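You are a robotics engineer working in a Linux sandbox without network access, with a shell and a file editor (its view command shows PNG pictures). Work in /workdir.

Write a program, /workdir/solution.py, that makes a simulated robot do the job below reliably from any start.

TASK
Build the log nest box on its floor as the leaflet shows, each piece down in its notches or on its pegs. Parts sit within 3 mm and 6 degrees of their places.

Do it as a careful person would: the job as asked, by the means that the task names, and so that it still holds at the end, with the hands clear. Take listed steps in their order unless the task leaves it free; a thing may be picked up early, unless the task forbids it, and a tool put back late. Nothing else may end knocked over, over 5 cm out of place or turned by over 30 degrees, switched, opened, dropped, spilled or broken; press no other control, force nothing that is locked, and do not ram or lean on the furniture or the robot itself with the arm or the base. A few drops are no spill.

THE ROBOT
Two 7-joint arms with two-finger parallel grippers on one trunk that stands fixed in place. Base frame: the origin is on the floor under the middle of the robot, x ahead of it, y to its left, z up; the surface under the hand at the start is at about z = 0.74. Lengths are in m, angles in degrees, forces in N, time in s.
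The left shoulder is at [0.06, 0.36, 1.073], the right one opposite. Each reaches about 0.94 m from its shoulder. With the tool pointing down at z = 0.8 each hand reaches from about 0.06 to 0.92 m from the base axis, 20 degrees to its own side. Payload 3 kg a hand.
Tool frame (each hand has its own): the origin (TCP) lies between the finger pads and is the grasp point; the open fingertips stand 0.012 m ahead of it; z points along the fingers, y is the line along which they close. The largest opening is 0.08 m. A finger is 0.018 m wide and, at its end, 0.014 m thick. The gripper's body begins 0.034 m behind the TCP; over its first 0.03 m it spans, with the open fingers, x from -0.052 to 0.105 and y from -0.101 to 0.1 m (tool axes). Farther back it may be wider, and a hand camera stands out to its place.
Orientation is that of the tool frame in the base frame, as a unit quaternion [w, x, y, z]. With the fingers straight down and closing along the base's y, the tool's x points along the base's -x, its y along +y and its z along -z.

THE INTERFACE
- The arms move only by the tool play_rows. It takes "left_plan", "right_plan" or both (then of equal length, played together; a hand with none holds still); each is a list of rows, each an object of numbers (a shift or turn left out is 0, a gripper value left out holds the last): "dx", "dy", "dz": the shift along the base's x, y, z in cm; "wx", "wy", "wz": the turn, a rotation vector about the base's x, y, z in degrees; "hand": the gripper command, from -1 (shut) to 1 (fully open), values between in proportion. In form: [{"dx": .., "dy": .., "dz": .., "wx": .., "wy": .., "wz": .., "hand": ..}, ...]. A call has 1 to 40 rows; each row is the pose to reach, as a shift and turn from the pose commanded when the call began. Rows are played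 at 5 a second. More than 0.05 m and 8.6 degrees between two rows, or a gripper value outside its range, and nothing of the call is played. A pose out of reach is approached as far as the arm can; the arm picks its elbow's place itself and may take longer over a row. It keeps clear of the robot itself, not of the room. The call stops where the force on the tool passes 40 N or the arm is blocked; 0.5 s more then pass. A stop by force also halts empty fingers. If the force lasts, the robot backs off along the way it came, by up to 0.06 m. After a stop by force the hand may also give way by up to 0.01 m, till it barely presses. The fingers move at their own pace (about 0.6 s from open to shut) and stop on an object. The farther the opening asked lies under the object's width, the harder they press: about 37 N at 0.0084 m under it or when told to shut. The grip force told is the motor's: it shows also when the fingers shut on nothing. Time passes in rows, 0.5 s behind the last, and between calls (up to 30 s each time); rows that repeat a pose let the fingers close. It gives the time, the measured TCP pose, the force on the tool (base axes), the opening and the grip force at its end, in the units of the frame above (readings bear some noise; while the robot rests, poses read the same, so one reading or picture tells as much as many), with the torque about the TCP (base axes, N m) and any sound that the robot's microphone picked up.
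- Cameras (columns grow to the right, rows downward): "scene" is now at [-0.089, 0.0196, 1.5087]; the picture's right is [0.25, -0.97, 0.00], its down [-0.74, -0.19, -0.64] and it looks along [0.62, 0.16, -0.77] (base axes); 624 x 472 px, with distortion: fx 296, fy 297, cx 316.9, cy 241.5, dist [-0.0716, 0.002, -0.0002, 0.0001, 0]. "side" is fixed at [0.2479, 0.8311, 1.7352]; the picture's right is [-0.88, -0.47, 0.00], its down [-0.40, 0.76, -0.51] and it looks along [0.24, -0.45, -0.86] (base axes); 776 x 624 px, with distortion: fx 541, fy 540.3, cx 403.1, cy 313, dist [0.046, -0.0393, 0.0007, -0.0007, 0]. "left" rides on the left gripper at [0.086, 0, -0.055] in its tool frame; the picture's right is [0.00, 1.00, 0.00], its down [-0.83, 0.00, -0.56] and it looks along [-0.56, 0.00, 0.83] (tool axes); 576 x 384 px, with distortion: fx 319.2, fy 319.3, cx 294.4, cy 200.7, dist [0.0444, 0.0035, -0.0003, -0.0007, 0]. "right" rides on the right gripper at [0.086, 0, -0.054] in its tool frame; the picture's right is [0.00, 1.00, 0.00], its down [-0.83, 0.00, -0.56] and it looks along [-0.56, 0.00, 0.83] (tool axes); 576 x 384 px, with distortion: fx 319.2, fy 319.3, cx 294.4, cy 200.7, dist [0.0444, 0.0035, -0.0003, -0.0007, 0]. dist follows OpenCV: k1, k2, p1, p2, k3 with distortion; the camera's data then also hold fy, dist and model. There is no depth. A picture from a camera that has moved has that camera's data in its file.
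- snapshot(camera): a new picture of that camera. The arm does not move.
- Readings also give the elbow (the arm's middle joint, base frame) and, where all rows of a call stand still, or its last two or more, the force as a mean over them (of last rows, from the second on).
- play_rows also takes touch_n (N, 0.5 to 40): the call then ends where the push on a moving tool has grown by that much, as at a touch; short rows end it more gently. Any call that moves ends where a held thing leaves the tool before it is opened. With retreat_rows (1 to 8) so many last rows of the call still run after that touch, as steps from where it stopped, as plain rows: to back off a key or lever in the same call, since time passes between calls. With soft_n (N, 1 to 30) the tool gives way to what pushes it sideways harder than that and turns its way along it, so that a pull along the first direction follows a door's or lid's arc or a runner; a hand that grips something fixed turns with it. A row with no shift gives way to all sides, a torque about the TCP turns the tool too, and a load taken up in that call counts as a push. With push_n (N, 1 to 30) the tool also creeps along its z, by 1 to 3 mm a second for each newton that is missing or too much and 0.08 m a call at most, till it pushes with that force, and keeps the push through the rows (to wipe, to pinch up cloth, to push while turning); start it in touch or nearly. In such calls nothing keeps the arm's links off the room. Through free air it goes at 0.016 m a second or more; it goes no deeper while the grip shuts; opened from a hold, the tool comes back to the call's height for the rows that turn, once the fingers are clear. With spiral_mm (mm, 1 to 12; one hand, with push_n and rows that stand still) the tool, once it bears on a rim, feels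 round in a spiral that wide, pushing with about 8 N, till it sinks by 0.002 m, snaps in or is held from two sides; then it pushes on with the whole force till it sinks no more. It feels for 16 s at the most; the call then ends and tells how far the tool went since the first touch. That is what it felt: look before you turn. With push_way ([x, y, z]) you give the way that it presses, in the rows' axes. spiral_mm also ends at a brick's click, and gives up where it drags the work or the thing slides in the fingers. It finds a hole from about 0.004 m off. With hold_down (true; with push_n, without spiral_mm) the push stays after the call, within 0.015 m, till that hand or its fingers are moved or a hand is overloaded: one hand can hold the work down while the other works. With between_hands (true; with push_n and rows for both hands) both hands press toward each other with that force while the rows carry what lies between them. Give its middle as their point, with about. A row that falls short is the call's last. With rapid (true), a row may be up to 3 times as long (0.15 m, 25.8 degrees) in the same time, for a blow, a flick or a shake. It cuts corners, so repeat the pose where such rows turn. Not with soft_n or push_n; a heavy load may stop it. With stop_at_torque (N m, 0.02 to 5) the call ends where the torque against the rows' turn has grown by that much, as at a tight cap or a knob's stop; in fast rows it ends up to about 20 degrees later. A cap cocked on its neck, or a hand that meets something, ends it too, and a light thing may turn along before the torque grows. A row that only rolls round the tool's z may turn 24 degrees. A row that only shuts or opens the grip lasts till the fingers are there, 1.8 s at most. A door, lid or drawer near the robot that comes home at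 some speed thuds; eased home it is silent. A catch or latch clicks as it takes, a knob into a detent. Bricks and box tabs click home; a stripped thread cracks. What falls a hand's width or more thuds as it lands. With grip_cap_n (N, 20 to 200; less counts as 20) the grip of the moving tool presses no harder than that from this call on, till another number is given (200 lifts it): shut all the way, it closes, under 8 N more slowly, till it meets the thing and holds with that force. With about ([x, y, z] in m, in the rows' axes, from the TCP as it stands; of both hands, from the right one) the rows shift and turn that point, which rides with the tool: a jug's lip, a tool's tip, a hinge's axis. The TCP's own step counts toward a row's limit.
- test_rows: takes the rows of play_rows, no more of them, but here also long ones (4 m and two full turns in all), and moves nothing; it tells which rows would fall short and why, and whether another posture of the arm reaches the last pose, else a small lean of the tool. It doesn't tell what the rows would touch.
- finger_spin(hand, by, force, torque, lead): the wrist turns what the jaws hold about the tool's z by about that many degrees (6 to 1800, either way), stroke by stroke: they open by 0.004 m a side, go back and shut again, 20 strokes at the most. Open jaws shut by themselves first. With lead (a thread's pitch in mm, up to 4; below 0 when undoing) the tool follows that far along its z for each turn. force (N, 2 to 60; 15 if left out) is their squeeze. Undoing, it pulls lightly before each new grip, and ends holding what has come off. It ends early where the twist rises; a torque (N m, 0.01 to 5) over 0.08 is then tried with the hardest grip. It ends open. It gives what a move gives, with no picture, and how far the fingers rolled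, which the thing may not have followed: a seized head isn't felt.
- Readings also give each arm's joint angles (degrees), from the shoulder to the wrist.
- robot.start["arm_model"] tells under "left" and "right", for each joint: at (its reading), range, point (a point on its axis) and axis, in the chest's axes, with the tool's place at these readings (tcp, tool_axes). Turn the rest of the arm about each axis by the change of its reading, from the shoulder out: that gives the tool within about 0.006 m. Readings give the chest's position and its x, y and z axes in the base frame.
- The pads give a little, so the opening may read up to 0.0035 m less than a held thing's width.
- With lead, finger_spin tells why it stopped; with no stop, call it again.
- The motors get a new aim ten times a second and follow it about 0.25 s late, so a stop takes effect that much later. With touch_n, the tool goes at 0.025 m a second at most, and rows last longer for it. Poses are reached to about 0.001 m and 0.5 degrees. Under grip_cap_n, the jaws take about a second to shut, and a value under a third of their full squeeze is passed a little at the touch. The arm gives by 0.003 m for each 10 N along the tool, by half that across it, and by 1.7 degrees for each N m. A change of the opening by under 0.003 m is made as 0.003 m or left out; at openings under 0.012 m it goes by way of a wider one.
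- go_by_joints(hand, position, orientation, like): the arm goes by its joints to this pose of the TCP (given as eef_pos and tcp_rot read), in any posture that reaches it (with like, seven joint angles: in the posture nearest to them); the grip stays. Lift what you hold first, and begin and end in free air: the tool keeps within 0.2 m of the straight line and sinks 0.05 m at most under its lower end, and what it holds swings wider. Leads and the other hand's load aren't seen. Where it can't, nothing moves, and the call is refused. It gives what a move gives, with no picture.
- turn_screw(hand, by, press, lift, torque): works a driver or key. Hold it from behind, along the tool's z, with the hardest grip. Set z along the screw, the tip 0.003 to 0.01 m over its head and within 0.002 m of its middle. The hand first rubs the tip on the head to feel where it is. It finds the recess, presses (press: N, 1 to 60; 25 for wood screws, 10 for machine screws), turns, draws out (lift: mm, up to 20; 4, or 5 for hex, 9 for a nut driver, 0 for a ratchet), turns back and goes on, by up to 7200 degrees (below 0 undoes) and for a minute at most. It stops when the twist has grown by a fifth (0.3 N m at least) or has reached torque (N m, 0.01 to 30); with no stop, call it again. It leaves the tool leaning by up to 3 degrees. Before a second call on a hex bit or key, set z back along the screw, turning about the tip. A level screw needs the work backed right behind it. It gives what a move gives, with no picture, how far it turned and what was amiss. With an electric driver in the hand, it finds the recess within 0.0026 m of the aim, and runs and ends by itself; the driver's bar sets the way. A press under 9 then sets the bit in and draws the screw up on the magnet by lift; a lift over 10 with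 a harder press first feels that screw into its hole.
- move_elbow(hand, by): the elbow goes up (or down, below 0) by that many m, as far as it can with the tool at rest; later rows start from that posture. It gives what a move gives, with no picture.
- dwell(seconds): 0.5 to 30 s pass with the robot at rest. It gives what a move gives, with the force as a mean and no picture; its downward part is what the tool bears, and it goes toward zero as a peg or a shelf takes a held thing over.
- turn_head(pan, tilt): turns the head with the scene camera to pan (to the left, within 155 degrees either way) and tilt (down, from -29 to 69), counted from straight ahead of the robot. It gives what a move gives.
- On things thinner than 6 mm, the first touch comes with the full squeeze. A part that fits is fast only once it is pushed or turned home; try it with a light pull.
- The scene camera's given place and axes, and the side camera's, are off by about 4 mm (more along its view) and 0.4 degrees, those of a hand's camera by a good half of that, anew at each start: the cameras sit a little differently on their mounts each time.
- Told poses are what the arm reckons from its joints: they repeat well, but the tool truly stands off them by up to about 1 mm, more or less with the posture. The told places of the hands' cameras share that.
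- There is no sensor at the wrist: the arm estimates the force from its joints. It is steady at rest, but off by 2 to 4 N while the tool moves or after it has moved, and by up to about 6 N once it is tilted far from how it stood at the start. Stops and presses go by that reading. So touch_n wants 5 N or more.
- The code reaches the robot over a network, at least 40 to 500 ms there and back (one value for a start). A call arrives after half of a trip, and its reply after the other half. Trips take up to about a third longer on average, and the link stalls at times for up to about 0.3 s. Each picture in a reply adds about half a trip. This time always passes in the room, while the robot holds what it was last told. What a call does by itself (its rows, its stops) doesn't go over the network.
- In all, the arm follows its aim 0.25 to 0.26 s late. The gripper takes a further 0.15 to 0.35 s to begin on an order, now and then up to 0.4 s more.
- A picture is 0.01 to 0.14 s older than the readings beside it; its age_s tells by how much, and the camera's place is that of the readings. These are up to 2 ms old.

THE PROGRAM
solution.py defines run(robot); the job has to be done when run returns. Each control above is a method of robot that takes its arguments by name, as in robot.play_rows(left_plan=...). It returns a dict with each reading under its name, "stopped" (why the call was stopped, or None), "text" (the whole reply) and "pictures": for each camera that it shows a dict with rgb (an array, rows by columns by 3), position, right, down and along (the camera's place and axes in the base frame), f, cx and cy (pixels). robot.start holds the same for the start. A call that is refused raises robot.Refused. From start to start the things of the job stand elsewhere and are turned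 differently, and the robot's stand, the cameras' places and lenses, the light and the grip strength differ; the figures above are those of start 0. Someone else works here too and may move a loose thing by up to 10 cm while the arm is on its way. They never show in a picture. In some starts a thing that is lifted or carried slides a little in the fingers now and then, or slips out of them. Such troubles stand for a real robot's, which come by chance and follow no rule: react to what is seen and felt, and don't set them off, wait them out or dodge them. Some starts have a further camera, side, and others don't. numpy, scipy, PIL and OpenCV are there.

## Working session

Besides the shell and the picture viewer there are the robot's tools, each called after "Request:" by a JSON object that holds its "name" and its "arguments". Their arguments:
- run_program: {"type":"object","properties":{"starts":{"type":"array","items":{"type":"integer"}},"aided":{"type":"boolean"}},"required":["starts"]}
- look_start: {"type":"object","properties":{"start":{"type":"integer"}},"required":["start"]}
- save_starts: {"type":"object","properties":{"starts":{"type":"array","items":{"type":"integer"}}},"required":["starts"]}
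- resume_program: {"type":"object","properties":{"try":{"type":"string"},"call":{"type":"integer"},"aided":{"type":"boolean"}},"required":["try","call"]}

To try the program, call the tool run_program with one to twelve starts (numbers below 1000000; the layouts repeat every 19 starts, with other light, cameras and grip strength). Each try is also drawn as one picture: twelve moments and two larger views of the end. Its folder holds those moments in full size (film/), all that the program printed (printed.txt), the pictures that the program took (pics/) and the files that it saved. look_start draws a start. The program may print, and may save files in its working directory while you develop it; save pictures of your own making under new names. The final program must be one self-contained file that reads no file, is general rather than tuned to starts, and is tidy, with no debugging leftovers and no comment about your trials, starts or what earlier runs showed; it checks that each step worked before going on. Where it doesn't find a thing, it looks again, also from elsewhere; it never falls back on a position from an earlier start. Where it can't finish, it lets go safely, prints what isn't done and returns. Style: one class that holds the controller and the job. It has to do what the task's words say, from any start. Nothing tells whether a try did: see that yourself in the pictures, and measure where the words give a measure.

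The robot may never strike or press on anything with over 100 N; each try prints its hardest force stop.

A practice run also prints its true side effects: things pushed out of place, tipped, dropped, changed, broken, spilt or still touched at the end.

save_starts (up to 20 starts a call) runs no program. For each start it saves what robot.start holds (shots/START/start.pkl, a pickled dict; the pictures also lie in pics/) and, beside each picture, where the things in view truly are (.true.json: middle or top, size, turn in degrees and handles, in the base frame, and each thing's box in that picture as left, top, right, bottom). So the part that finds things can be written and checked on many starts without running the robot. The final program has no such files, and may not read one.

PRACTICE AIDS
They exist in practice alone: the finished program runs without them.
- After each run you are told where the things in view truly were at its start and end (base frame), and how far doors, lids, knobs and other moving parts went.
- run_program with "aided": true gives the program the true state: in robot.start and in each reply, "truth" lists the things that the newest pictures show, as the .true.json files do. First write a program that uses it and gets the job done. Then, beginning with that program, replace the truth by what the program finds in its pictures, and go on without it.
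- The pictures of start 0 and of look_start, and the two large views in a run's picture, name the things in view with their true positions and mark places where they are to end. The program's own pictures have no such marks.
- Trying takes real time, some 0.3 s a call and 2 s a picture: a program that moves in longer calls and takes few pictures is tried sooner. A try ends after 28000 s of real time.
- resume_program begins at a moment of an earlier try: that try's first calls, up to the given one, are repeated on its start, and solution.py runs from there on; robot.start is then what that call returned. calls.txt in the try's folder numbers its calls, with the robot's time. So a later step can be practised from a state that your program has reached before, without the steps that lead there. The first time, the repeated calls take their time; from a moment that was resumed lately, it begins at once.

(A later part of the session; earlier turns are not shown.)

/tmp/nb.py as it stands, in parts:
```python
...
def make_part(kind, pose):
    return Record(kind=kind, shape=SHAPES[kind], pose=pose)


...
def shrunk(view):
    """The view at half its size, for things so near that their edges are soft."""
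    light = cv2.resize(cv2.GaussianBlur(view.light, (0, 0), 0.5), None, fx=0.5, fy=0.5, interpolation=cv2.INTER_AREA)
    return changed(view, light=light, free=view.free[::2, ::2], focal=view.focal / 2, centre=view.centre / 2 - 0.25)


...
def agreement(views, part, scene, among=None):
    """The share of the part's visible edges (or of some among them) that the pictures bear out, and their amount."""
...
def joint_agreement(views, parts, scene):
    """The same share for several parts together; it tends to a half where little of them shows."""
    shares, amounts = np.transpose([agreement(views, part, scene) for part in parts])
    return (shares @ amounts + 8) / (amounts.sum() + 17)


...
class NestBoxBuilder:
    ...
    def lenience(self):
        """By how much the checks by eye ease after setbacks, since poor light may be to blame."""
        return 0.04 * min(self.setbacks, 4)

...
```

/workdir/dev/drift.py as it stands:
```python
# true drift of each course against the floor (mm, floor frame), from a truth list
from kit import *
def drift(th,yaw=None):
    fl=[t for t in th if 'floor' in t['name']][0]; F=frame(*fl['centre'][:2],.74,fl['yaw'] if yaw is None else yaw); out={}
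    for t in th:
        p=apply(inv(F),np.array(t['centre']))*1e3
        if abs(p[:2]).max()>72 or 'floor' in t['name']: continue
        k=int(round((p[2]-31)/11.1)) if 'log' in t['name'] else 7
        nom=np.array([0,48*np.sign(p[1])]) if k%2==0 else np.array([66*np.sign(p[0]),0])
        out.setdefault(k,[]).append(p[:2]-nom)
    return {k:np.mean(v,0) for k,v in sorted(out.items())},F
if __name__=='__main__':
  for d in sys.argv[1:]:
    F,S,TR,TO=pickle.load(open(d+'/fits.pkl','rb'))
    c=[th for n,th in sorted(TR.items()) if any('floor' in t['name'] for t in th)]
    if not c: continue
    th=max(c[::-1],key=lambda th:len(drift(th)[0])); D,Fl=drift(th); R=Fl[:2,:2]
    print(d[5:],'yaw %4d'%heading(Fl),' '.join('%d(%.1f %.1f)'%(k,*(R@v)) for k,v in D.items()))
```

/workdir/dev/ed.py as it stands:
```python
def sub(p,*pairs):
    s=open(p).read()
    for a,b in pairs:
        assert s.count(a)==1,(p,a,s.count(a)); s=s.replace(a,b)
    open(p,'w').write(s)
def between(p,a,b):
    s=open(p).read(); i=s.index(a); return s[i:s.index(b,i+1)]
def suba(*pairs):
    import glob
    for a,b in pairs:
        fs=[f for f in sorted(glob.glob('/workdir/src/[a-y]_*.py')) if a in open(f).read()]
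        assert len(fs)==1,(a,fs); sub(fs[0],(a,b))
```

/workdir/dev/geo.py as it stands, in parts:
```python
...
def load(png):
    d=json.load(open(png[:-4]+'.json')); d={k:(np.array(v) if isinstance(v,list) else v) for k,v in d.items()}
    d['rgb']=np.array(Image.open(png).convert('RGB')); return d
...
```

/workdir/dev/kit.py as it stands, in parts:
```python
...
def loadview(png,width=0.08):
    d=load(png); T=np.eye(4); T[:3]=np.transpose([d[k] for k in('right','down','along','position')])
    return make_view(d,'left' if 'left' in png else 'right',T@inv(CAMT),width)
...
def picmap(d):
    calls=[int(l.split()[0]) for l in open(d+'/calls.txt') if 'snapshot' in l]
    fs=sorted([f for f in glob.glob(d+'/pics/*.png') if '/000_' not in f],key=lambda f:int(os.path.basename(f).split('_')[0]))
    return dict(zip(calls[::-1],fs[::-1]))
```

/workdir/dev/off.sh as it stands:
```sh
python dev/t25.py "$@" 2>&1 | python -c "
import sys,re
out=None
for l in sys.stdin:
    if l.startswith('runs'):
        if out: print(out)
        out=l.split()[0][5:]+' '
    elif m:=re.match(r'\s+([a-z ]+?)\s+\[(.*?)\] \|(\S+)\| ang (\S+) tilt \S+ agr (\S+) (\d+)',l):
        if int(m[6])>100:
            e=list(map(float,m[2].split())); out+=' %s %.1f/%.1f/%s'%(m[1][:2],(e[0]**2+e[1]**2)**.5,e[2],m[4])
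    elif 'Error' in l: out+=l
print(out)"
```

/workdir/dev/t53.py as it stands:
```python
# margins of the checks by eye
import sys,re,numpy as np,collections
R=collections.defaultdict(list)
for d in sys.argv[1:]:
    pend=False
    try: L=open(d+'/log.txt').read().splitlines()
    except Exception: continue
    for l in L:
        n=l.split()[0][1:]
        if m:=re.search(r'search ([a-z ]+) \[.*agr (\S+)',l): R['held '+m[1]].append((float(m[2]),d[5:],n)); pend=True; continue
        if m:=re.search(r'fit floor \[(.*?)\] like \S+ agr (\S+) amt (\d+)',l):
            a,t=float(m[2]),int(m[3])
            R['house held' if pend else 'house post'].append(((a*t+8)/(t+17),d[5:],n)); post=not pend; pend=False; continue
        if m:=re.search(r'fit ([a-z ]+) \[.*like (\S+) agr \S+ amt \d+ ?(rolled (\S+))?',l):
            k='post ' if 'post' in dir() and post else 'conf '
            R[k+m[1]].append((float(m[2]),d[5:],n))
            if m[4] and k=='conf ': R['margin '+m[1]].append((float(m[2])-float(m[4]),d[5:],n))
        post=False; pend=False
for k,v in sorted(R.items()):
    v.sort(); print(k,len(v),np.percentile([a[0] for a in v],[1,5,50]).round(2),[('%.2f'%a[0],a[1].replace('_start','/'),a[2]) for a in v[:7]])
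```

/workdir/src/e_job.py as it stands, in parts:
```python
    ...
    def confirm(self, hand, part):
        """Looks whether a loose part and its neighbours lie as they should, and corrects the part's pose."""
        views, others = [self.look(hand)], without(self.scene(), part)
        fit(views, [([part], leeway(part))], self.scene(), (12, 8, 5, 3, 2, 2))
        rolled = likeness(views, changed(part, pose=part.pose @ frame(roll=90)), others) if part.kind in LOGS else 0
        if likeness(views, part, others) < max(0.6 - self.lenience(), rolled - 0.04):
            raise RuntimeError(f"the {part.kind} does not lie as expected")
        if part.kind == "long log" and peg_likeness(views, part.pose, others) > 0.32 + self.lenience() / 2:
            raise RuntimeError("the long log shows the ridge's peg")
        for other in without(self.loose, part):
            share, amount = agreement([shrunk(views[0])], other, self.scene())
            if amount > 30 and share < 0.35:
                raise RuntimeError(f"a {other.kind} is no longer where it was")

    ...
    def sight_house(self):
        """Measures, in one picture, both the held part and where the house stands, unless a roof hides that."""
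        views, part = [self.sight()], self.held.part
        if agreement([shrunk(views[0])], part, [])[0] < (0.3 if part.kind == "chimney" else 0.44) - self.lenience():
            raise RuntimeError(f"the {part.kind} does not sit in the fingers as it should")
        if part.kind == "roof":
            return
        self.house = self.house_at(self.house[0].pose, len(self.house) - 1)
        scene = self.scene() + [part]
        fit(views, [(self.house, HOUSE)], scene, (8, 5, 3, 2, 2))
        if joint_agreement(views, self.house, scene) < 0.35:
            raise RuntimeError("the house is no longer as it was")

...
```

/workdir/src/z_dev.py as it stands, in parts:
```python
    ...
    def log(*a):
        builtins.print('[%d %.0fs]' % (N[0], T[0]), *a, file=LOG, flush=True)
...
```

```bash
cd /workdir; sed -i 's/n=l.split()\[0\]\[1:\]/n=(l.split() or ["x"])[0][1:]/' dev/t53.py; python dev/t53.py runs/04[2-7]_* runs/05[34]_*
```

```text
conf chimney 81 [0.53 0.68 0.78] [('0.07', '046/108', '481'), ('0.64', '047/128', '367'), ('0.66', '042/76', '417'), ('0.68', '042/777777', '416'), ('0.68', '042/80', '410'), ('0.68', '043/87', '369'), ('0.68', '045/97', '453')]
conf gable 202 [0.87 0.89 0.92] [('0.85', '046/108', '358'), ('0.86', '044/86', '35'), ('0.87', '043/93', '511'), ('0.87', '046/102', '424'), ('0.88', '042/79', '348'), ('0.88', '043/93', '522'), ('0.88', '045/101', '401')]
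conf long log 792 [0.7  0.74 0.88] [('0.32', '054/148', '56'), ('0.53', '042/74', '58'), ('0.64', '042/78', '169'), ('0.66', '042/78', '224'), ('0.67', '042/78', '323'), ('0.69', '047/128', '105'), ('0.70', '042/78', '57')]
conf ridge 97 [0.75 0.81 0.88] [('0.75', '042/12345', '413'), ('0.75', '054/152', '366'), ('0.76', '047/126', '472'), ('0.78', '046/106', '404'), ('0.80', '042/77', '329'), ('0.81', '043/92', '362'), ('0.81', '043/93', '436')]
conf roof 231 [0.77 0.84 0.91] [('0.68', '053/130', '389'), ('0.75', '045/96', '364'), ('0.76', '046/108', '435'), ('0.78', '042/73', '424'), ('0.80', '046/108', '449'), ('0.82', '053/133', '181'), ('0.83', '043/82', '229')]
conf short log 589 [0.62 0.81 0.88] [('0.32', '043/84', '103'), ('0.35', '042/80', '87'), ('0.41', '046/113', '244'), ('0.45', '043/94', '244'), ('0.57', '043/93', '597'), ('0.61', '043/93', '806'), ('0.62', '043/93', '586')]
held chimney 160 [0.47 0.52 0.76] [('0.47', '043/91', '372'), ('0.47', '045/96', '387'), ('0.47', '054/151', '589'), ('0.48', '046/108', '523'), ('0.49', '045/96', '385'), ('0.50', '046/110', '440'), ('0.50', '053/139', '463')]
held gable 353 [0.69 0.74 0.84] [('0.63', '043/87', '309'), ('0.66', '054/152', '351'), ('0.67', '043/87', '311'), ('0.68', '053/132', '390'), ('0.69', '042/76', '339'), ('0.70', '053/136', '296'), ('0.73', '043/86', '378')]
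held long log 1392 [0.58 0.63 0.72] [('0.04', '054/148', '51'), ('0.26', '042/74', '50'), ('0.28', '042/74', '53'), ('0.35', '042/74', '48'), ('0.39', '054/148', '48'), ('0.52', '042/73', '48'), ('0.53', '042/77', '63')]
held ridge 177 [0.57 0.6  0.72] [('0.53', '043/93', '323'), ('0.55', '042/777777', '375'), ('0.57', '042/73', '402'), ('0.57', '044/86', '95'), ('0.58', '043/93', '325'), ('0.59', '047/126', '478'), ('0.59', '053/139', '379')]
held roof 383 [0.76 0.86 0.91] [('0.70', '042/73', '432'), ('0.73', '046/115', '367'), ('0.73', '053/134', '372'), ('0.74', '043/86', '480'), ('0.77', '046/115', '365'), ('0.79', '053/130', '397'), ('0.80', '045/96', '372')]
held short log 1056 [0.56 0.63 0.76] [('0.10', '043/84', '98'), ('0.30', '042/80', '79'), ('0.37', '042/80', '82'), ('0.40', '043/84', '95'), ('0.44', '043/93', '801'), ('0.49', '043/93', '592'), ('0.50', '043/84', '93')]
house held 3191 [0.47 0.6  0.73] [('0.43', '043/93', '719'), ('0.45', '043/93', '722'), ('0.47', '047/117', '393'), ('0.47', '043/93', '728'), ('0.47', '043/93', '731'), ('0.47', '042/500', '351'), ('0.47', '042/500', '366')]
house post 1658 [0.65 0.69 0.78] [('0.59', '042/78', '251'), ('0.60', '047/117', '397'), ('0.63', '046/110', '151'), ('0.63', '042/77', '199'), ('0.63', '045/96', '236'), ('0.63', '044/86', '99'), ('0.64', '054/150', '296')]
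margin long log 792 [0.13 0.16 0.21] [('-0.02', '054/148', '56'), ('0.09', '054/147', '263'), ('0.10', '042/74', '58'), ('0.11', '053/134', '102'), ('0.12', '042/89', '201'), ('0.12', '046/116', '203'), ('0.13', '042/74', '169')]
margin ridge 97 [0.17 0.19 0.23] [('0.14', '042/77', '329'), ('0.17', '046/115', '315'), ('0.18', '042/77', '318'), ('0.18', '045/96', '326'), ('0.18', '045/96', '315'), ('0.19', '042/77', '332'), ('0.19', '054/152', '366')]
margin short log 589 [0.1  0.2  0.24] [('0.04', '043/84', '103'), ('0.05', '042/80', '87'), ('0.06', '043/93', '586'), ('0.06', '046/113', '244'), ('0.07', '043/93', '597'), ('0.07', '043/93', '795'), ('0.10', '043/94', '244')]
post chimney 80 [0.74 0.75 0.82] [('0.73', '042/78', '494'), ('0.74', '042/73', '452'), ('0.75', '046/109', '392'), ('0.75', '047/125', '499'), ('0.75', '053/136', '397'), ('0.75', '053/138', '431'), ('0.76', '042/12345', '566')]
post gable 167 [0.83 0.85 0.89] [('0.43', '043/86', '332'), ('0.82', '042/79', '360'), ('0.83', '053/138', '308'), ('0.84', '043/91', '292'), ('0.84', '046/110', '328'), ('0.85', '042/89', '396'), ('0.85', '045/102', '308')]
post long log 668 [0.71 0.74 0.81] [('0.63', '045/101', '252'), ('0.66', '046/106', '206'), ('0.67', '045/101', '235'), ('0.69', '043/86', '69'), ('0.69', '045/101', '393'), ('0.70', '045/101', '69'), ('0.71', '042/77', '184')]
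post ridge 83 [0.67 0.73 0.83] [('0.66', '043/86', '453'), ('0.67', '044/86', '99'), ('0.73', '042/73', '406'), ('0.73', '042/77', '344'), ('0.73', '046/107', '525'), ('0.74', '045/105', '369'), ('0.74', '046/111', '373')]
post roof 161 [0.81 0.82 0.87] [('0.75', '046/108', '476'), ('0.80', '046/115', '356'), ('0.81', '042/74', '399'), ('0.81', '043/86', '484'), ('0.81', '045/105', '385'), ('0.81', '045/96', '361'), ('0.81', '054/143', '487')]
post short log 499 [0.73 0.76 0.84] [('0.67', '047/125', '84'), ('0.69', '047/125', '152'), ('0.69', '047/125', '248'), ('0.72', '047/128', '224'), ('0.73', '053/136', '230'), ('0.73', '054/152', '202'), ('0.74', '045/102', '150')]
```

```bash
cd /workdir; grep -l "floor was not found" runs/*/log.txt; cat > dev/t54.py <<'E'
# neighbour check of logged confirms
from kit import *
out=[]
for d in sys.argv[1:]:
    try: F,S,*_=pickle.load(open(d+"/fits.pkl","rb"))
    except Exception: continue
    PM=picmap(d); L=open(d+'/log.txt').read()
    for n,h,pose,w,scene,before in F:
        if isinstance(before,str) or len(scene)<3 or len(before)!=1 or w<26 or n not in PM: continue
        v=loadview(PM[n],w*1e-3); v.pose=pose; P=[make_part(*p) for p in scene]; v=shrunk(v)
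        nh=1+sum(1 for k,p in scene[1:] if 0) 
        for p in P:
            if p.kind in('floor','leaflet') or p.pose[2,3]>0.76 or norm((p.pose-pose)[:2,3])>0.4: continue
            s,a=agreement([v],p,P)
            if a>20 and s<0.55: out.append((round(s,2),int(a),p.kind,d[5:],n))
for o in sorted(out)[:45]: print(o)
E
time python dev/t54.py runs/054_* runs/053_* runs/046_start110; sh dev/off.sh runs/054_*
```

```text
runs/014_start32/log.txt
runs/045_start102/log.txt
(np.float64(0.23), 24, 'gable', '054_start151', 286)
(np.float64(0.28), 29, 'ridge', '054_start148', 577)
(np.float64(0.28), 30, 'ridge', '054_start148', 344)
(np.float64(0.29), 28, 'ridge', '054_start148', 410)
(np.float64(0.29), 30, 'ridge', '054_start148', 477)
(np.float64(0.31), 29, 'ridge', '054_start148', 377)
(np.float64(0.31), 29, 'ridge', '054_start148', 544)
(np.float64(0.32), 30, 'ridge', '054_start148', 510)
(np.float64(0.33), 30, 'ridge', '054_start148', 444)
(np.float64(0.35), 129, 'long log', '053_start138', 176)
(np.float64(0.35), 148, 'long log', '054_start148', 56)
(np.float64(0.36), 30, 'ridge', '046_start110', 364)
(np.float64(0.36), 32, 'ridge', '046_start110', 331)
(np.float64(0.4), 38, 'ridge', '053_start133', 411)
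(np.float64(0.41), 119, 'long log', '046_start110', 42)
(np.float64(0.43), 29, 'long log', '053_start136', 57)
(np.float64(0.44), 20, 'chimney', '053_start132', 175)
(np.float64(0.44), 31, 'roof', '053_start139', 243)
(np.float64(0.44), 98, 'gable', '053_start133', 339)
(np.float64(0.47), 29, 'gable', '054_start147', 226)
(np.float64(0.48), 101, 'gable', '053_start133', 339)
(np.float64(0.49), 42, 'roof', '053_start139', 228)
(np.float64(0.51), 21, 'roof', '054_start145', 285)
(np.float64(0.51), 47, 'roof', '053_start139', 298)
(np.float64(0.51), 117, 'long log', '046_start110', 42)
(np.float64(0.52), 23, 'gable', '054_start147', 89)
(np.float64(0.52), 37, 'roof', '054_start145', 250)
(np.float64(0.52), 110, 'roof', '053_start131', 419)
(np.float64(0.54), 26, 'roof', '054_start142', 102)
(np.float64(0.54), 28, 'roof', '053_start131', 330)
(np.float64(0.54), 95, 'short log', '053_start133', 244)
054_start141  ga 1.7/-1.3/1.3 ga 1.0/-1.4/0.9 ri 1.1/-0.0/0.5 ro 1.1/0.3/0.2 ro 1.1/0.2/0.2 ch 0.8/-0.3/0.2
054_start142  ga 0.8/-1.2/0.7 ga 0.2/-1.0/0.5 ri 0.3/-0.1/1.2 ro 0.8/-0.1/0.5 ro 0.2/-0.1/0.5 ch 0.3/-0.3/0.4
054_start143  ga 1.0/-1.1/0.6 ga 0.4/-0.9/0.6 ri 0.9/0.1/0.2 ro 1.1/-0.1/0.4 ro 1.4/-0.1/0.7 ch 1.3/-0.1/0.4
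054_start144  ga 0.2/-0.6/0.7 ga 0.4/-0.9/0.6 ri 0.4/0.3/0.4 ro 0.8/0.1/0.4 ro 1.0/0.0/0.2 ch 0.4/0.0/0.3
054_start145  ga 0.7/-1.0/0.5 ga 0.2/-1.1/0.5 ri 0.2/-0.1/1.4 ro 0.3/-0.2/0.2 ro 0.7/0.1/0.2 ch 0.1/-0.3/0.3
054_start146  ga 1.1/-0.8/1.1 ga 1.0/-0.9/0.2 ri 1.1/0.3/0.2 ro 0.7/0.7/0.2 ro 1.3/-0.5/0.5 ch 1.5/-0.4/0.3
054_start147  ga 2.5/0.4/0.2 ga 1.9/-0.0/0.5 ri 2.4/0.3/0.7 ro 2.3/0.6/0.3 ro 1.3/0.2/0.1 ch 2.6/-0.2/0.2IndexError: list index out of range

real	0m13.257s
user	0m12.250s
sys	0m0.359s
```

```bash
cd /workdir; rm -rf src_old9; cp -r src src_old9; python - <<'E'
import sys; sys.path.insert(0,'dev')
from ed import *
suba(("            if amount > 30 and share < 0.35:","            if amount > 30 and share < 0.35 - 3 * self.lenience():"),
("        if joint_agreement(views, self.house, scene) < 0.35:","        if joint_agreement(views, self.house, scene) < 0.35 - self.lenience() / 2:"))
E
sh dev/off.sh runs/054_start149 runs/054_start15*; cat dev/off.sh; ls runs/054_start147; grep -E "PLUMB|PRINT|STOP|seat" runs/054_start147/log.txt; grep -E "PLUMB|PRINT|STOP" runs/054_start146/log.txt
```

```text
054_start149  ga 0.2/-0.7/0.7 ga 0.7/-1.6/1.7 ri 0.7/0.2/0.4 ro 0.1/0.5/0.2 ro 0.9/1.1/0.4 ch 0.7/-0.1/0.4
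054_start150  ga 0.3/-0.7/0.7 ga 0.4/-1.3/0.4 ri 0.0/-0.1/0.3 ro 0.4/-0.3/0.4 ro 0.5/-0.2/0.4 ch 0.8/-0.7/0.4
054_start151  ga 0.7/-1.8/0.2 ga 0.5/-1.9/0.4 ri 0.4/-0.1/0.4 ro 0.5/0.1/0.2 ro 1.2/-0.1/0.0 ch 1.1/-0.7/0.2
054_start152  ga 0.8/-0.5/0.5 ga 0.6/-0.7/0.5 ri 0.9/0.1/0.6 ro 0.6/-0.2/0.5 ro 0.9/-0.0/0.4 ch 1.2/-0.6/0.7
python dev/t25.py "$@" 2>&1 | python -c "
import sys,re
out=None
for l in sys.stdin:
    if l.startswith('runs'):
        if out: print(out)
        out=l.split()[0][5:]+' '
    elif m:=re.match(r'\s+([a-z ]+?)\s+\[(.*?)\] \|(\S+)\| ang (\S+) tilt \S+ agr (\S+) (\d+)',l):
        if int(m[6])>100:
            e=list(map(float,m[2].split())); out+=' %s %.1f/%.1f/%s'%(m[1][:2],(e[0]**2+e[1]**2)**.5,e[2],m[4])
    elif 'Error' in l: out+=l
print(out)"
calls.txt
film
film.png
fits.pkl
log.txt
pics
printed.txt
solution.py
[52 144s]    seat True 0.51 None []
[67 171s]    seat True 0.98 None []
[83 211s]    seat True 0.61 None []
[98 240s]    seat True 0.57 None []
[113 269s]    seat True 0.56 None []
[128 305s]    seat True 1.08 None []
[135 316s] PLUMB 6 aim base [-0.21  0.4 ] yaw 0.29 stray [ 0.19 -0.35]
[147 343s]    seat True 0.03 None []
[163 377s]    seat True 0.66 None []
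[171 399s] PLUMB 8 aim base [-0.11  1.06] yaw 0.32 stray [ 0.02 -0.78]
[183 425s] STOP left stopped in row 12 (left hand): the force on the tool changed by as much as was asked; the commanded pose now lies on the row's line, as far along as the tool got [0.4023, 0.1635, 0.8256] [0.1, 0.1, 0.4] 0.0212 {}
[183 425s]    seat False 5.08 stopped in row 12 (left hand): the force on the tool changed by as much as was asked; the commanded pose now lies on the row's line, as far along as the tool got []
[186 430s]    seat True 0.05 None []
[201 464s]    seat True 0.68 None []
[208 476s] PLUMB 10 aim base [-0.34  0.78] yaw -0.10 stray [ 0.21 -0.24]
[220 502s]    seat True 0.39 None []
[235 530s]    seat True 0.56 None []
[242 543s] PLUMB 12 aim base [-0.42  0.62] yaw 0.02 stray [ 0.2 -0. ]
[254 571s]    seat True 0.68 None []
[272 611s]    seat True 1.44 None []
[280 632s] PLUMB 14 aim base [-0.57  0.39] yaw -0.06 stray [0.25 0.2 ]
[292 659s]    seat True -0.43 None []
[308 692s]    seat True 0.24 None []
[316 713s] PLUMB 16 aim base [-0.07  0.33] yaw 0.15 stray [-0.28  0.17]
[329 744s]    seat True 1.16 None []
[377 842s] STOP right stopped in row 9 (right hand): the force on the tool changed by as much as was asked; the commanded pose now lies on the row's line, as far along as the tool got [0.3515, 0.1572, 0.9434] [1.3, -0.4, 3.5] 0.0196 {}
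[379 847s] STOP right stopped in row 10 (right hand): it sank and bears again, or is held from two sides; the commanded pose is now the measured one [0.3513, 0.1565, 0.9303] [1.7, 0.0, 3.6] 0.0196 {}
[379 847s]    seat True 0.54 stopped in row 10 (right hand): it sank and bears again, or is held from two sides; the commanded pose is now the measured one ['the right tool went since the first touch: [-0.0006, -0.0001, -0.0117]']
[392 875s] PRINT The nest box is built.
[66 154s] STOP left stopped in row 13 (left hand): the force on the tool changed by as much as was asked; the commanded pose now lies on the row's line, as far along as the tool got [0.5742, 0.2019, 0.7761] [0.6, 0.0, -0.8] 0.0213 {}
[135 301s] PLUMB 6 aim base [-0.35 -0.07] yaw -0.19 stray [0.3  0.06]
[169 374s] PLUMB 8 aim base [-0.22 -0.02] yaw -0.25 stray [ 0.07 -0.  ]
[203 447s] PLUMB 10 aim base [-0.71  0.27] yaw -0.09 stray [ 0.47 -0.26]
[237 519s] PLUMB 12 aim base [-0.98  0.03] yaw -0.29 stray [0.52 0.05]
[287 621s] PLUMB 14 aim base [-0.64 -0.09] yaw -0.11 stray [0.02 0.14]
[323 703s] PLUMB 16 aim base [-0.38  0.03] yaw -0.06 stray [-0.22 -0.02]
[382 839s] STOP left stopped in row 9 (left hand): the force on the tool changed by as much as was asked; the commanded pose now lies on the row's line, as far along as the tool got [0.548, 0.1859, 0.8925] [-1.2, 1.5, -0.3] 0.0135 {}
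[385 843s] STOP left stopped in row 11 (left hand): the force on the tool changed by as much as was asked; the commanded pose now lies on the row's line, as far along as the tool got [0.549, 0.1856, 0.8925] [-1.7, -0.3, -0.1] 0.0135 {}
[388 847s] STOP left stopped in row 10 (left hand): the force on the tool changed by as much as was asked; the commanded pose now lies on the row's line, as far along as the tool got [0.5484, 0.1835, 0.8923] [-1.3, 1.7, 0.4] 0.0135 {}
[391 851s] STOP left stopped in row 12 (left hand): the force on the tool changed by as much as was asked; the commanded pose now lies on the row's line, as far along as the tool got [0.5495, 0.1887, 0.892] [0.0, 0.2, -0.9] 0.0135 {}
[394 856s] STOP left stopped in row 11 (left hand): the force on the tool changed by as much as was asked; the commanded pose now lies on the row's line, as far along as the tool got [0.5503, 0.1871, 0.8927] [-2.0, 1.2, 0.2] 0.0135 {}
[397 860s] STOP left stopped in row 11 (left hand): the force on the tool changed by as much as was asked; the commanded pose now lies on the row's line, as far along as the tool got [0.5483, 0.1861, 0.8912] [-1.4, -0.1, -0.8] 0.0135 {}
[400 864s] STOP left stopped in row 10 (left hand): the force on the tool changed by as much as was asked; the commanded pose now lies on the row's line, as far along as the tool got [0.5484, 0.1821, 0.8913] [-1.9, 0.6, -0.4] 0.0135 {}
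[403 868s] STOP left stopped in row 11 (left hand): the force on the tool changed by as much as was asked; the commanded pose now lies on the row's line, as far along as the tool got [0.5488, 0.1911, 0.8916] [-2.1, 1.8, -0.3] 0.0135 {}
[403 868s] PRINT Piece 19: the roof does not go down.
[472 1010s] STOP right stopped in row 9 (right hand): the force on the tool changed by as much as was asked; the commanded pose now lies on the row's line, as far along as the tool got [0.6232, 0.1875, 0.9443] [0.3, -0.1, 3.1] 0.0198 {}
[486 1042s] PRINT The nest box is built.
```

```bash
cd /workdir; cat dev/t25.py; python dev/t25.py runs/054_start147 runs/054_start146; ls runs/054_start147/film | head -20
```

```text
# offsets of the upper parts against the floor in the last views (mm, floor frame)
from kit import *
from drift import drift
for d in sys.argv[1:]:
    F,S,TR,TO=pickle.load(open(d+'/fits.pkl','rb')); PM=picmap(d)
    fs=[f for f in F if isinstance(f[5],str) and sum(k=='chimney' and p[2,3]>.9 for k,p in f[4])]
    V=[]
    for n,h,pose,w,scene,_ in fs:
        v=loadview(PM[n],w*1e-3); v.pose=pose; V.append(v)
    sc=[make_part(*p) for p in fs[0][4]]; H=sc[:21]
    fit(V,[(H,HOUSE)],sc,(5,3,2,2))
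    fit(V,[(H[:5],PLAY)]+[([p],IN_PLACE) for p in H[13:]],sc,(4,3,2,2,2))
    print(d,len(V),'views; floor yaw %.0f'%heading(H[0].pose), 'floor agr %.2f %d'%agreement(V,H[0],sc))
    for p,(k,pl) in zip(H[13:],STEPS[12:]):
        mid=(p.shape.low+p.shape.high)/2
        e=(apply(inv(H[0].pose)@p.pose,mid)-apply(pl,mid))*1e3
        a=np.degrees(np.arccos(np.clip((inv(H[0].pose)@p.pose)[:3,2]@pl[:3,2],-1,1)))
        print('   %-9s'%k,e.round(1),'|%.1f|'%norm(e),'ang %.1f tilt %.1f'%(apart(inv(H[0].pose)@p.pose,pl)[1],a),'agr %.2f %d'%agreement(V,p,sc))
    c=[th for n,th in sorted(TR.items()) if any('floor' in t['name'] for t in th)]
    if c:
        th=max(c[::-1],key=lambda th:len(drift(th)[0])); D,Fl=drift(th); R=H[0].pose[:2,:2].T@Fl[:2,:2]
        print('   truth',' '.join('%d(%.1f %.1f)'%(k,*(R@v)) for k,v in D.items() if k>4))
runs/054_start147 4 views; floor yaw 77 floor agr 0.91 167
   long log  [1.2 1.3 0. ] |1.7| ang 0.1 tilt 0.1 agr 0.49 10
   long log  [0.9 1.1 0.2] |1.4| ang 0.2 tilt 0.0 agr 0.78 7
   gable     [1.8 1.7 0.4] |2.5| ang 0.2 tilt 0.2 agr 0.76 137
   gable     [ 1.1  1.5 -0. ] |1.9| ang 0.5 tilt 0.5 agr 0.76 146
   ridge     [1.8 1.6 0.3] |2.4| ang 0.7 tilt 0.7 agr 0.73 571
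   roof      [1.6 1.6 0.6] |2.4| ang 0.3 tilt 0.2 agr 0.81 873
   roof      [0.7 1.1 0.2] |1.4| ang 0.1 tilt 0.1 agr 0.79 949
   chimney   [ 2.2  1.3 -0.2] |2.6| ang 0.2 tilt 0.2 agr 0.89 148
runs/054_start146 4 views; floor yaw 91 floor agr 0.79 264
   long log  [ 0.5 -1.  -0.1] |1.1| ang 0.2 tilt 0.1 agr 0.55 14
   long log  [ 0.6 -0.8  0.1] |1.0| ang 0.1 tilt 0.1 agr 0.92 7
   gable     [-0.1 -1.1 -0.8] |1.4| ang 1.1 tilt 1.0 agr 0.76 128
   gable     [-0.3 -1.  -0.9] |1.3| ang 0.2 tilt 0.2 agr 0.77 144
   ridge     [ 0.3 -1.1  0.3] |1.1| ang 0.2 tilt 0.2 agr 0.86 578
   roof      [ 0.  -0.7  0.7] |1.0| ang 0.2 tilt 0.1 agr 0.87 886
   roof      [ 1.  -0.8 -0.5] |1.4| ang 0.5 tilt 0.5 agr 0.76 989
   chimney   [ 0.2 -1.5 -0.4] |1.5| ang 0.3 tilt 0.2 agr 0.91 148
00_0s.png
01_27s.png
02_77s.png
03_141s.png
04_185s.png
05_233s.png
06_289s.png
07_361s.png
08_449s.png
09_588s.png
10_729s.png
11_875s.png
```

```bash
cd /workdir; awk '/== step 19/{f=1} f' runs/054_start146/log.txt | cut -c1-170 | grep -v STOP | head -60; grep -B12 "== step 19" runs/054_start146/log.txt | head -14 | cut -c1-170
```

```text
[371 811s] == step 19 build_in left roof [0.696 0.428] -> [0.566 0.188] cost 5.8 open 30 grip [ 0.   0.  19.5  0.   0.   0. ] 1s
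[373 818s]    fit roof [-0.3 -0.2  0.1 -0.  -0.   0. ] like 0.90 agr 0.94 amt 256 
[379 833s]    search roof [-1.3  0.6  0.4  0.2 -0.1 -0.1] agr 0.89
[381 836s]    search roof [-1.4  0.5  0.4  0.1 -0.2 -0.1] agr 0.89
[382 839s]    lower short 11.35 dF [0.6 1.3 1.3] w 0.0135 err [ 0.6  0.2 11.3  0.1 -0.2  0.1]
[384 840s]    search roof [-1.6  0.6  0.1  0.1 -0.1 -0.1] agr 0.89
[385 843s]    lower short 10.46 dF [-2.6 -0.6  2. ] w 0.0135 err [ 0.7  1.1 10.5  0.3  0.1  0.1]
[387 844s]    search roof [-1.3  0.4  0.5  0.1 -0.2 -0.2] agr 0.90
[388 847s]    lower short 11.06 dF [-0.8  1.3  1.9] w 0.0135 err [ 0.7  0.2 11.1 -0.  -0.3 -0. ]
[390 848s]    search roof [-1.4  0.4  0.2  0.1 -0.  -0. ] agr 0.90
[391 851s]    lower short 9.82 dF [0.1 0.4 0.8] w 0.0135 err [0.3 1.1 9.8 0.4 0.  0.2]
[393 852s]    search roof [-1.5  0.7  0.2  0.1 -0.2 -0.2] agr 0.90
[394 856s]    lower short 9.89 dF [-2.7  0.   3. ] w 0.0135 err [-0.7  0.7  9.9 -0.2 -0.   0.2]
[396 856s]    search roof [-1.5  0.5  0.3  0.1 -0.1 -0. ] agr 0.90
[397 860s]    lower short 10.03 dF [-1.8 -1.4  1.2] w 0.0135 err [ 0.2  1.1 10.   0.1  0.2 -0.3]
[399 861s]    search roof [-1.3  0.3  0.3  0.1 -0.1 -0. ] agr 0.89
[400 864s]    lower short 10.06 dF [-1.6  1.4  1.8] w 0.0135 err [-0.5 -0.4 10.1  0.2 -0.1 -0. ]
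[402 865s]    search roof [-1.4  0.4  0.2  0.1 -0.1 -0.1] agr 0.90
[403 868s]    lower short 9.93 dF [-1.4  1.8  2.1] w 0.0135 err [ 0.3  0.2  9.9 -0.   0.1 -0.4]
[403 868s] PRINT Piece 19: the roof does not go down.
[407 876s]    search roof [-0.8  1.   0.   0.3  0.  -0.3] agr 0.96
[409 882s]    lower short 0.23 dF [1.2 0.5 0.7] w 0.0135 err [-0.5 -0.6  0.2 -0.1 -0.1  0.1]
[412 886s]    fit roof [-0.6  1.5  0.  -0.  -0.   0.2] like 0.93 agr 0.95 amt 259 
[441 924s] survey from 412 house 18 {'chimney': 1, 'roof': 1} [0.88 0.89] 19s
[443 947s] UNWIND left [-20.3, -21.0, -19.8, 135.9, -5.9, 80.1, 6.1]
[444 947s] == step 19 build_in left roof [0.575 0.407] -> [0.57  0.187] cost 6.3 open 30 grip [-15.    0.   19.5   0.    0.    0. ] 1s
[446 950s]    fit roof [ 0.7 -0.7  0.3 -0.  -0.   0.1] like 0.91 agr 0.94 amt 253 
[452 966s]    search roof [ 0.5  0.  -0.4 -0.   0.  -0.2] agr 0.91
[454 970s]    search roof [ 0.4 -0.2 -0.3 -0.3 -0.  -0.1] agr 0.91
[455 973s]    lower short 0.21 dF [1.3 1.1 0.7] w 0.0135 err [ 0.3 -0.3  0.2 -0.1 -0.1 -0. ]
[458 977s]    fit floor [-1.1  1.  -0.6  0.  -0.  -0.2] like 0.65 agr 0.80 amt 486 
[458 977s]    fit roof [ 0.7  0.4 -0.3  0.1 -0.1 -0.3] like 0.90 agr 0.95 amt 242 
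[460 986s] UNWIND left [-19.7, -20.9, -20.5, 135.6, -5.9, 80.3, 6.0]
[461 986s] == step 20 build_in right chimney [ 0.618 -0.233] -> [0.623 0.187] cost 8.4 open 36 grip [ -0.3   0.   20.6   0.  -12.    0. ] 1s
[463 990s]    fit chimney [0.1 1.  0.1 0.  0.  0.5] like 0.87 agr 0.87 amt 81 
[469 1004s]    search chimney [ 1.   0.2 -0.2  0.1  0.2  0.8] agr 0.68
[469 1004s]    fit floor [ 1.7 -1.2  0.8 -0.1  0.   0.1] like 0.00 agr 0.72 amt 960 
[471 1007s]    search chimney [-0.5  1.4  0.6  0.6  1.2 -0.2] agr 0.93
[471 1007s]    fit floor [ 0.4  0.4  0.9 -0.  -0.   0.1] like 0.00 agr 0.73 amt 864 
[472 1010s]    lower short 13.00 dF [-0.2 -0.1  0.3] w 0.0198 err [-0.3  0.2 13.   0.2 -0.2 -0.3]
[473 1013s]    seat True 0.80 None []
[476 1016s]    fit floor [ 0.6  0.6  0.8 -0.   0.  -0.2] like 0.00 agr 0.73 amt 879 
[476 1016s]    fit chimney [ 0.1  0.3  0.6 -0.1 -0.  -0. ] like 0.87 agr 0.87 amt 82 
[486 1042s] PRINT The nest box is built.
[341 745s] == step 18 fetch left roof [0.794 0.202] -> [0.696 0.428] cost 3.3 open 30 grip [ 0.   0.  19.5  0.   0.   0. ] 1s
[343 750s]    fit roof [ 0.5 -0.4 -0.2 -0.  -0.  -0. ] like 0.90 agr 0.93 amt 257 
[349 764s]    search roof [ 1.3  1.1  0.3  0.3 -0.1 -0.5] agr 0.95
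[351 771s]    lower short 0.33 dF [0.2 1.4 1.7] w 0.0135 err [-0.4 -0.6  0.3 -0.1 -0.1 -0.1]
[354 774s]    fit roof [-0.3 -0.1  0.2 -0.  -0.   0.3] like 0.90 agr 0.94 amt 256 
[355 774s] == step 18 build_in left roof [0.686 0.699] -> [0.675 0.189] cost 14.6 open 30 grip [ 2.6  0.  22.4  0.  42.   0. ] 1s
[357 779s]    fit roof [ 0.7  0.2  0.  -0.  -0.   0.2] like 0.97 agr 0.97 amt 289 
[364 801s]    search roof [ 1.9  0.2  0.4 -0.   0.2 -0.2] agr 1.00
[366 804s]    search roof [ 1.9  0.3  0.5 -0.   0.1 -0.1] agr 0.97
[367 808s]    lower short 0.72 dF [-0.2 -1.6  2.7] w 0.0135 err [-0.5 -0.3  0.7  0.3 -0.1  0.2]
[370 811s]    fit floor [-0.2  1.7  0.9 -0.  -0.  -0. ] like 0.75 agr 0.85 amt 396 
[370 811s]    fit roof [-0.2  2.1 -0.1  0.1 -0.3  0. ] like 0.97 agr 0.98 amt 284 
[371 811s] == step 19 build_in left roof [0.696 0.428] -> [0.566 0.188] cost 5.8 open 30 grip [ 0.   0.  19.5  0.   0.   0. ] 1s
--
```

```bash
cd /workdir; cat src/?_*.py > solution.py; python -c "import ast;ast.parse(open('solution.py').read())"
```

```text
(no output)
```

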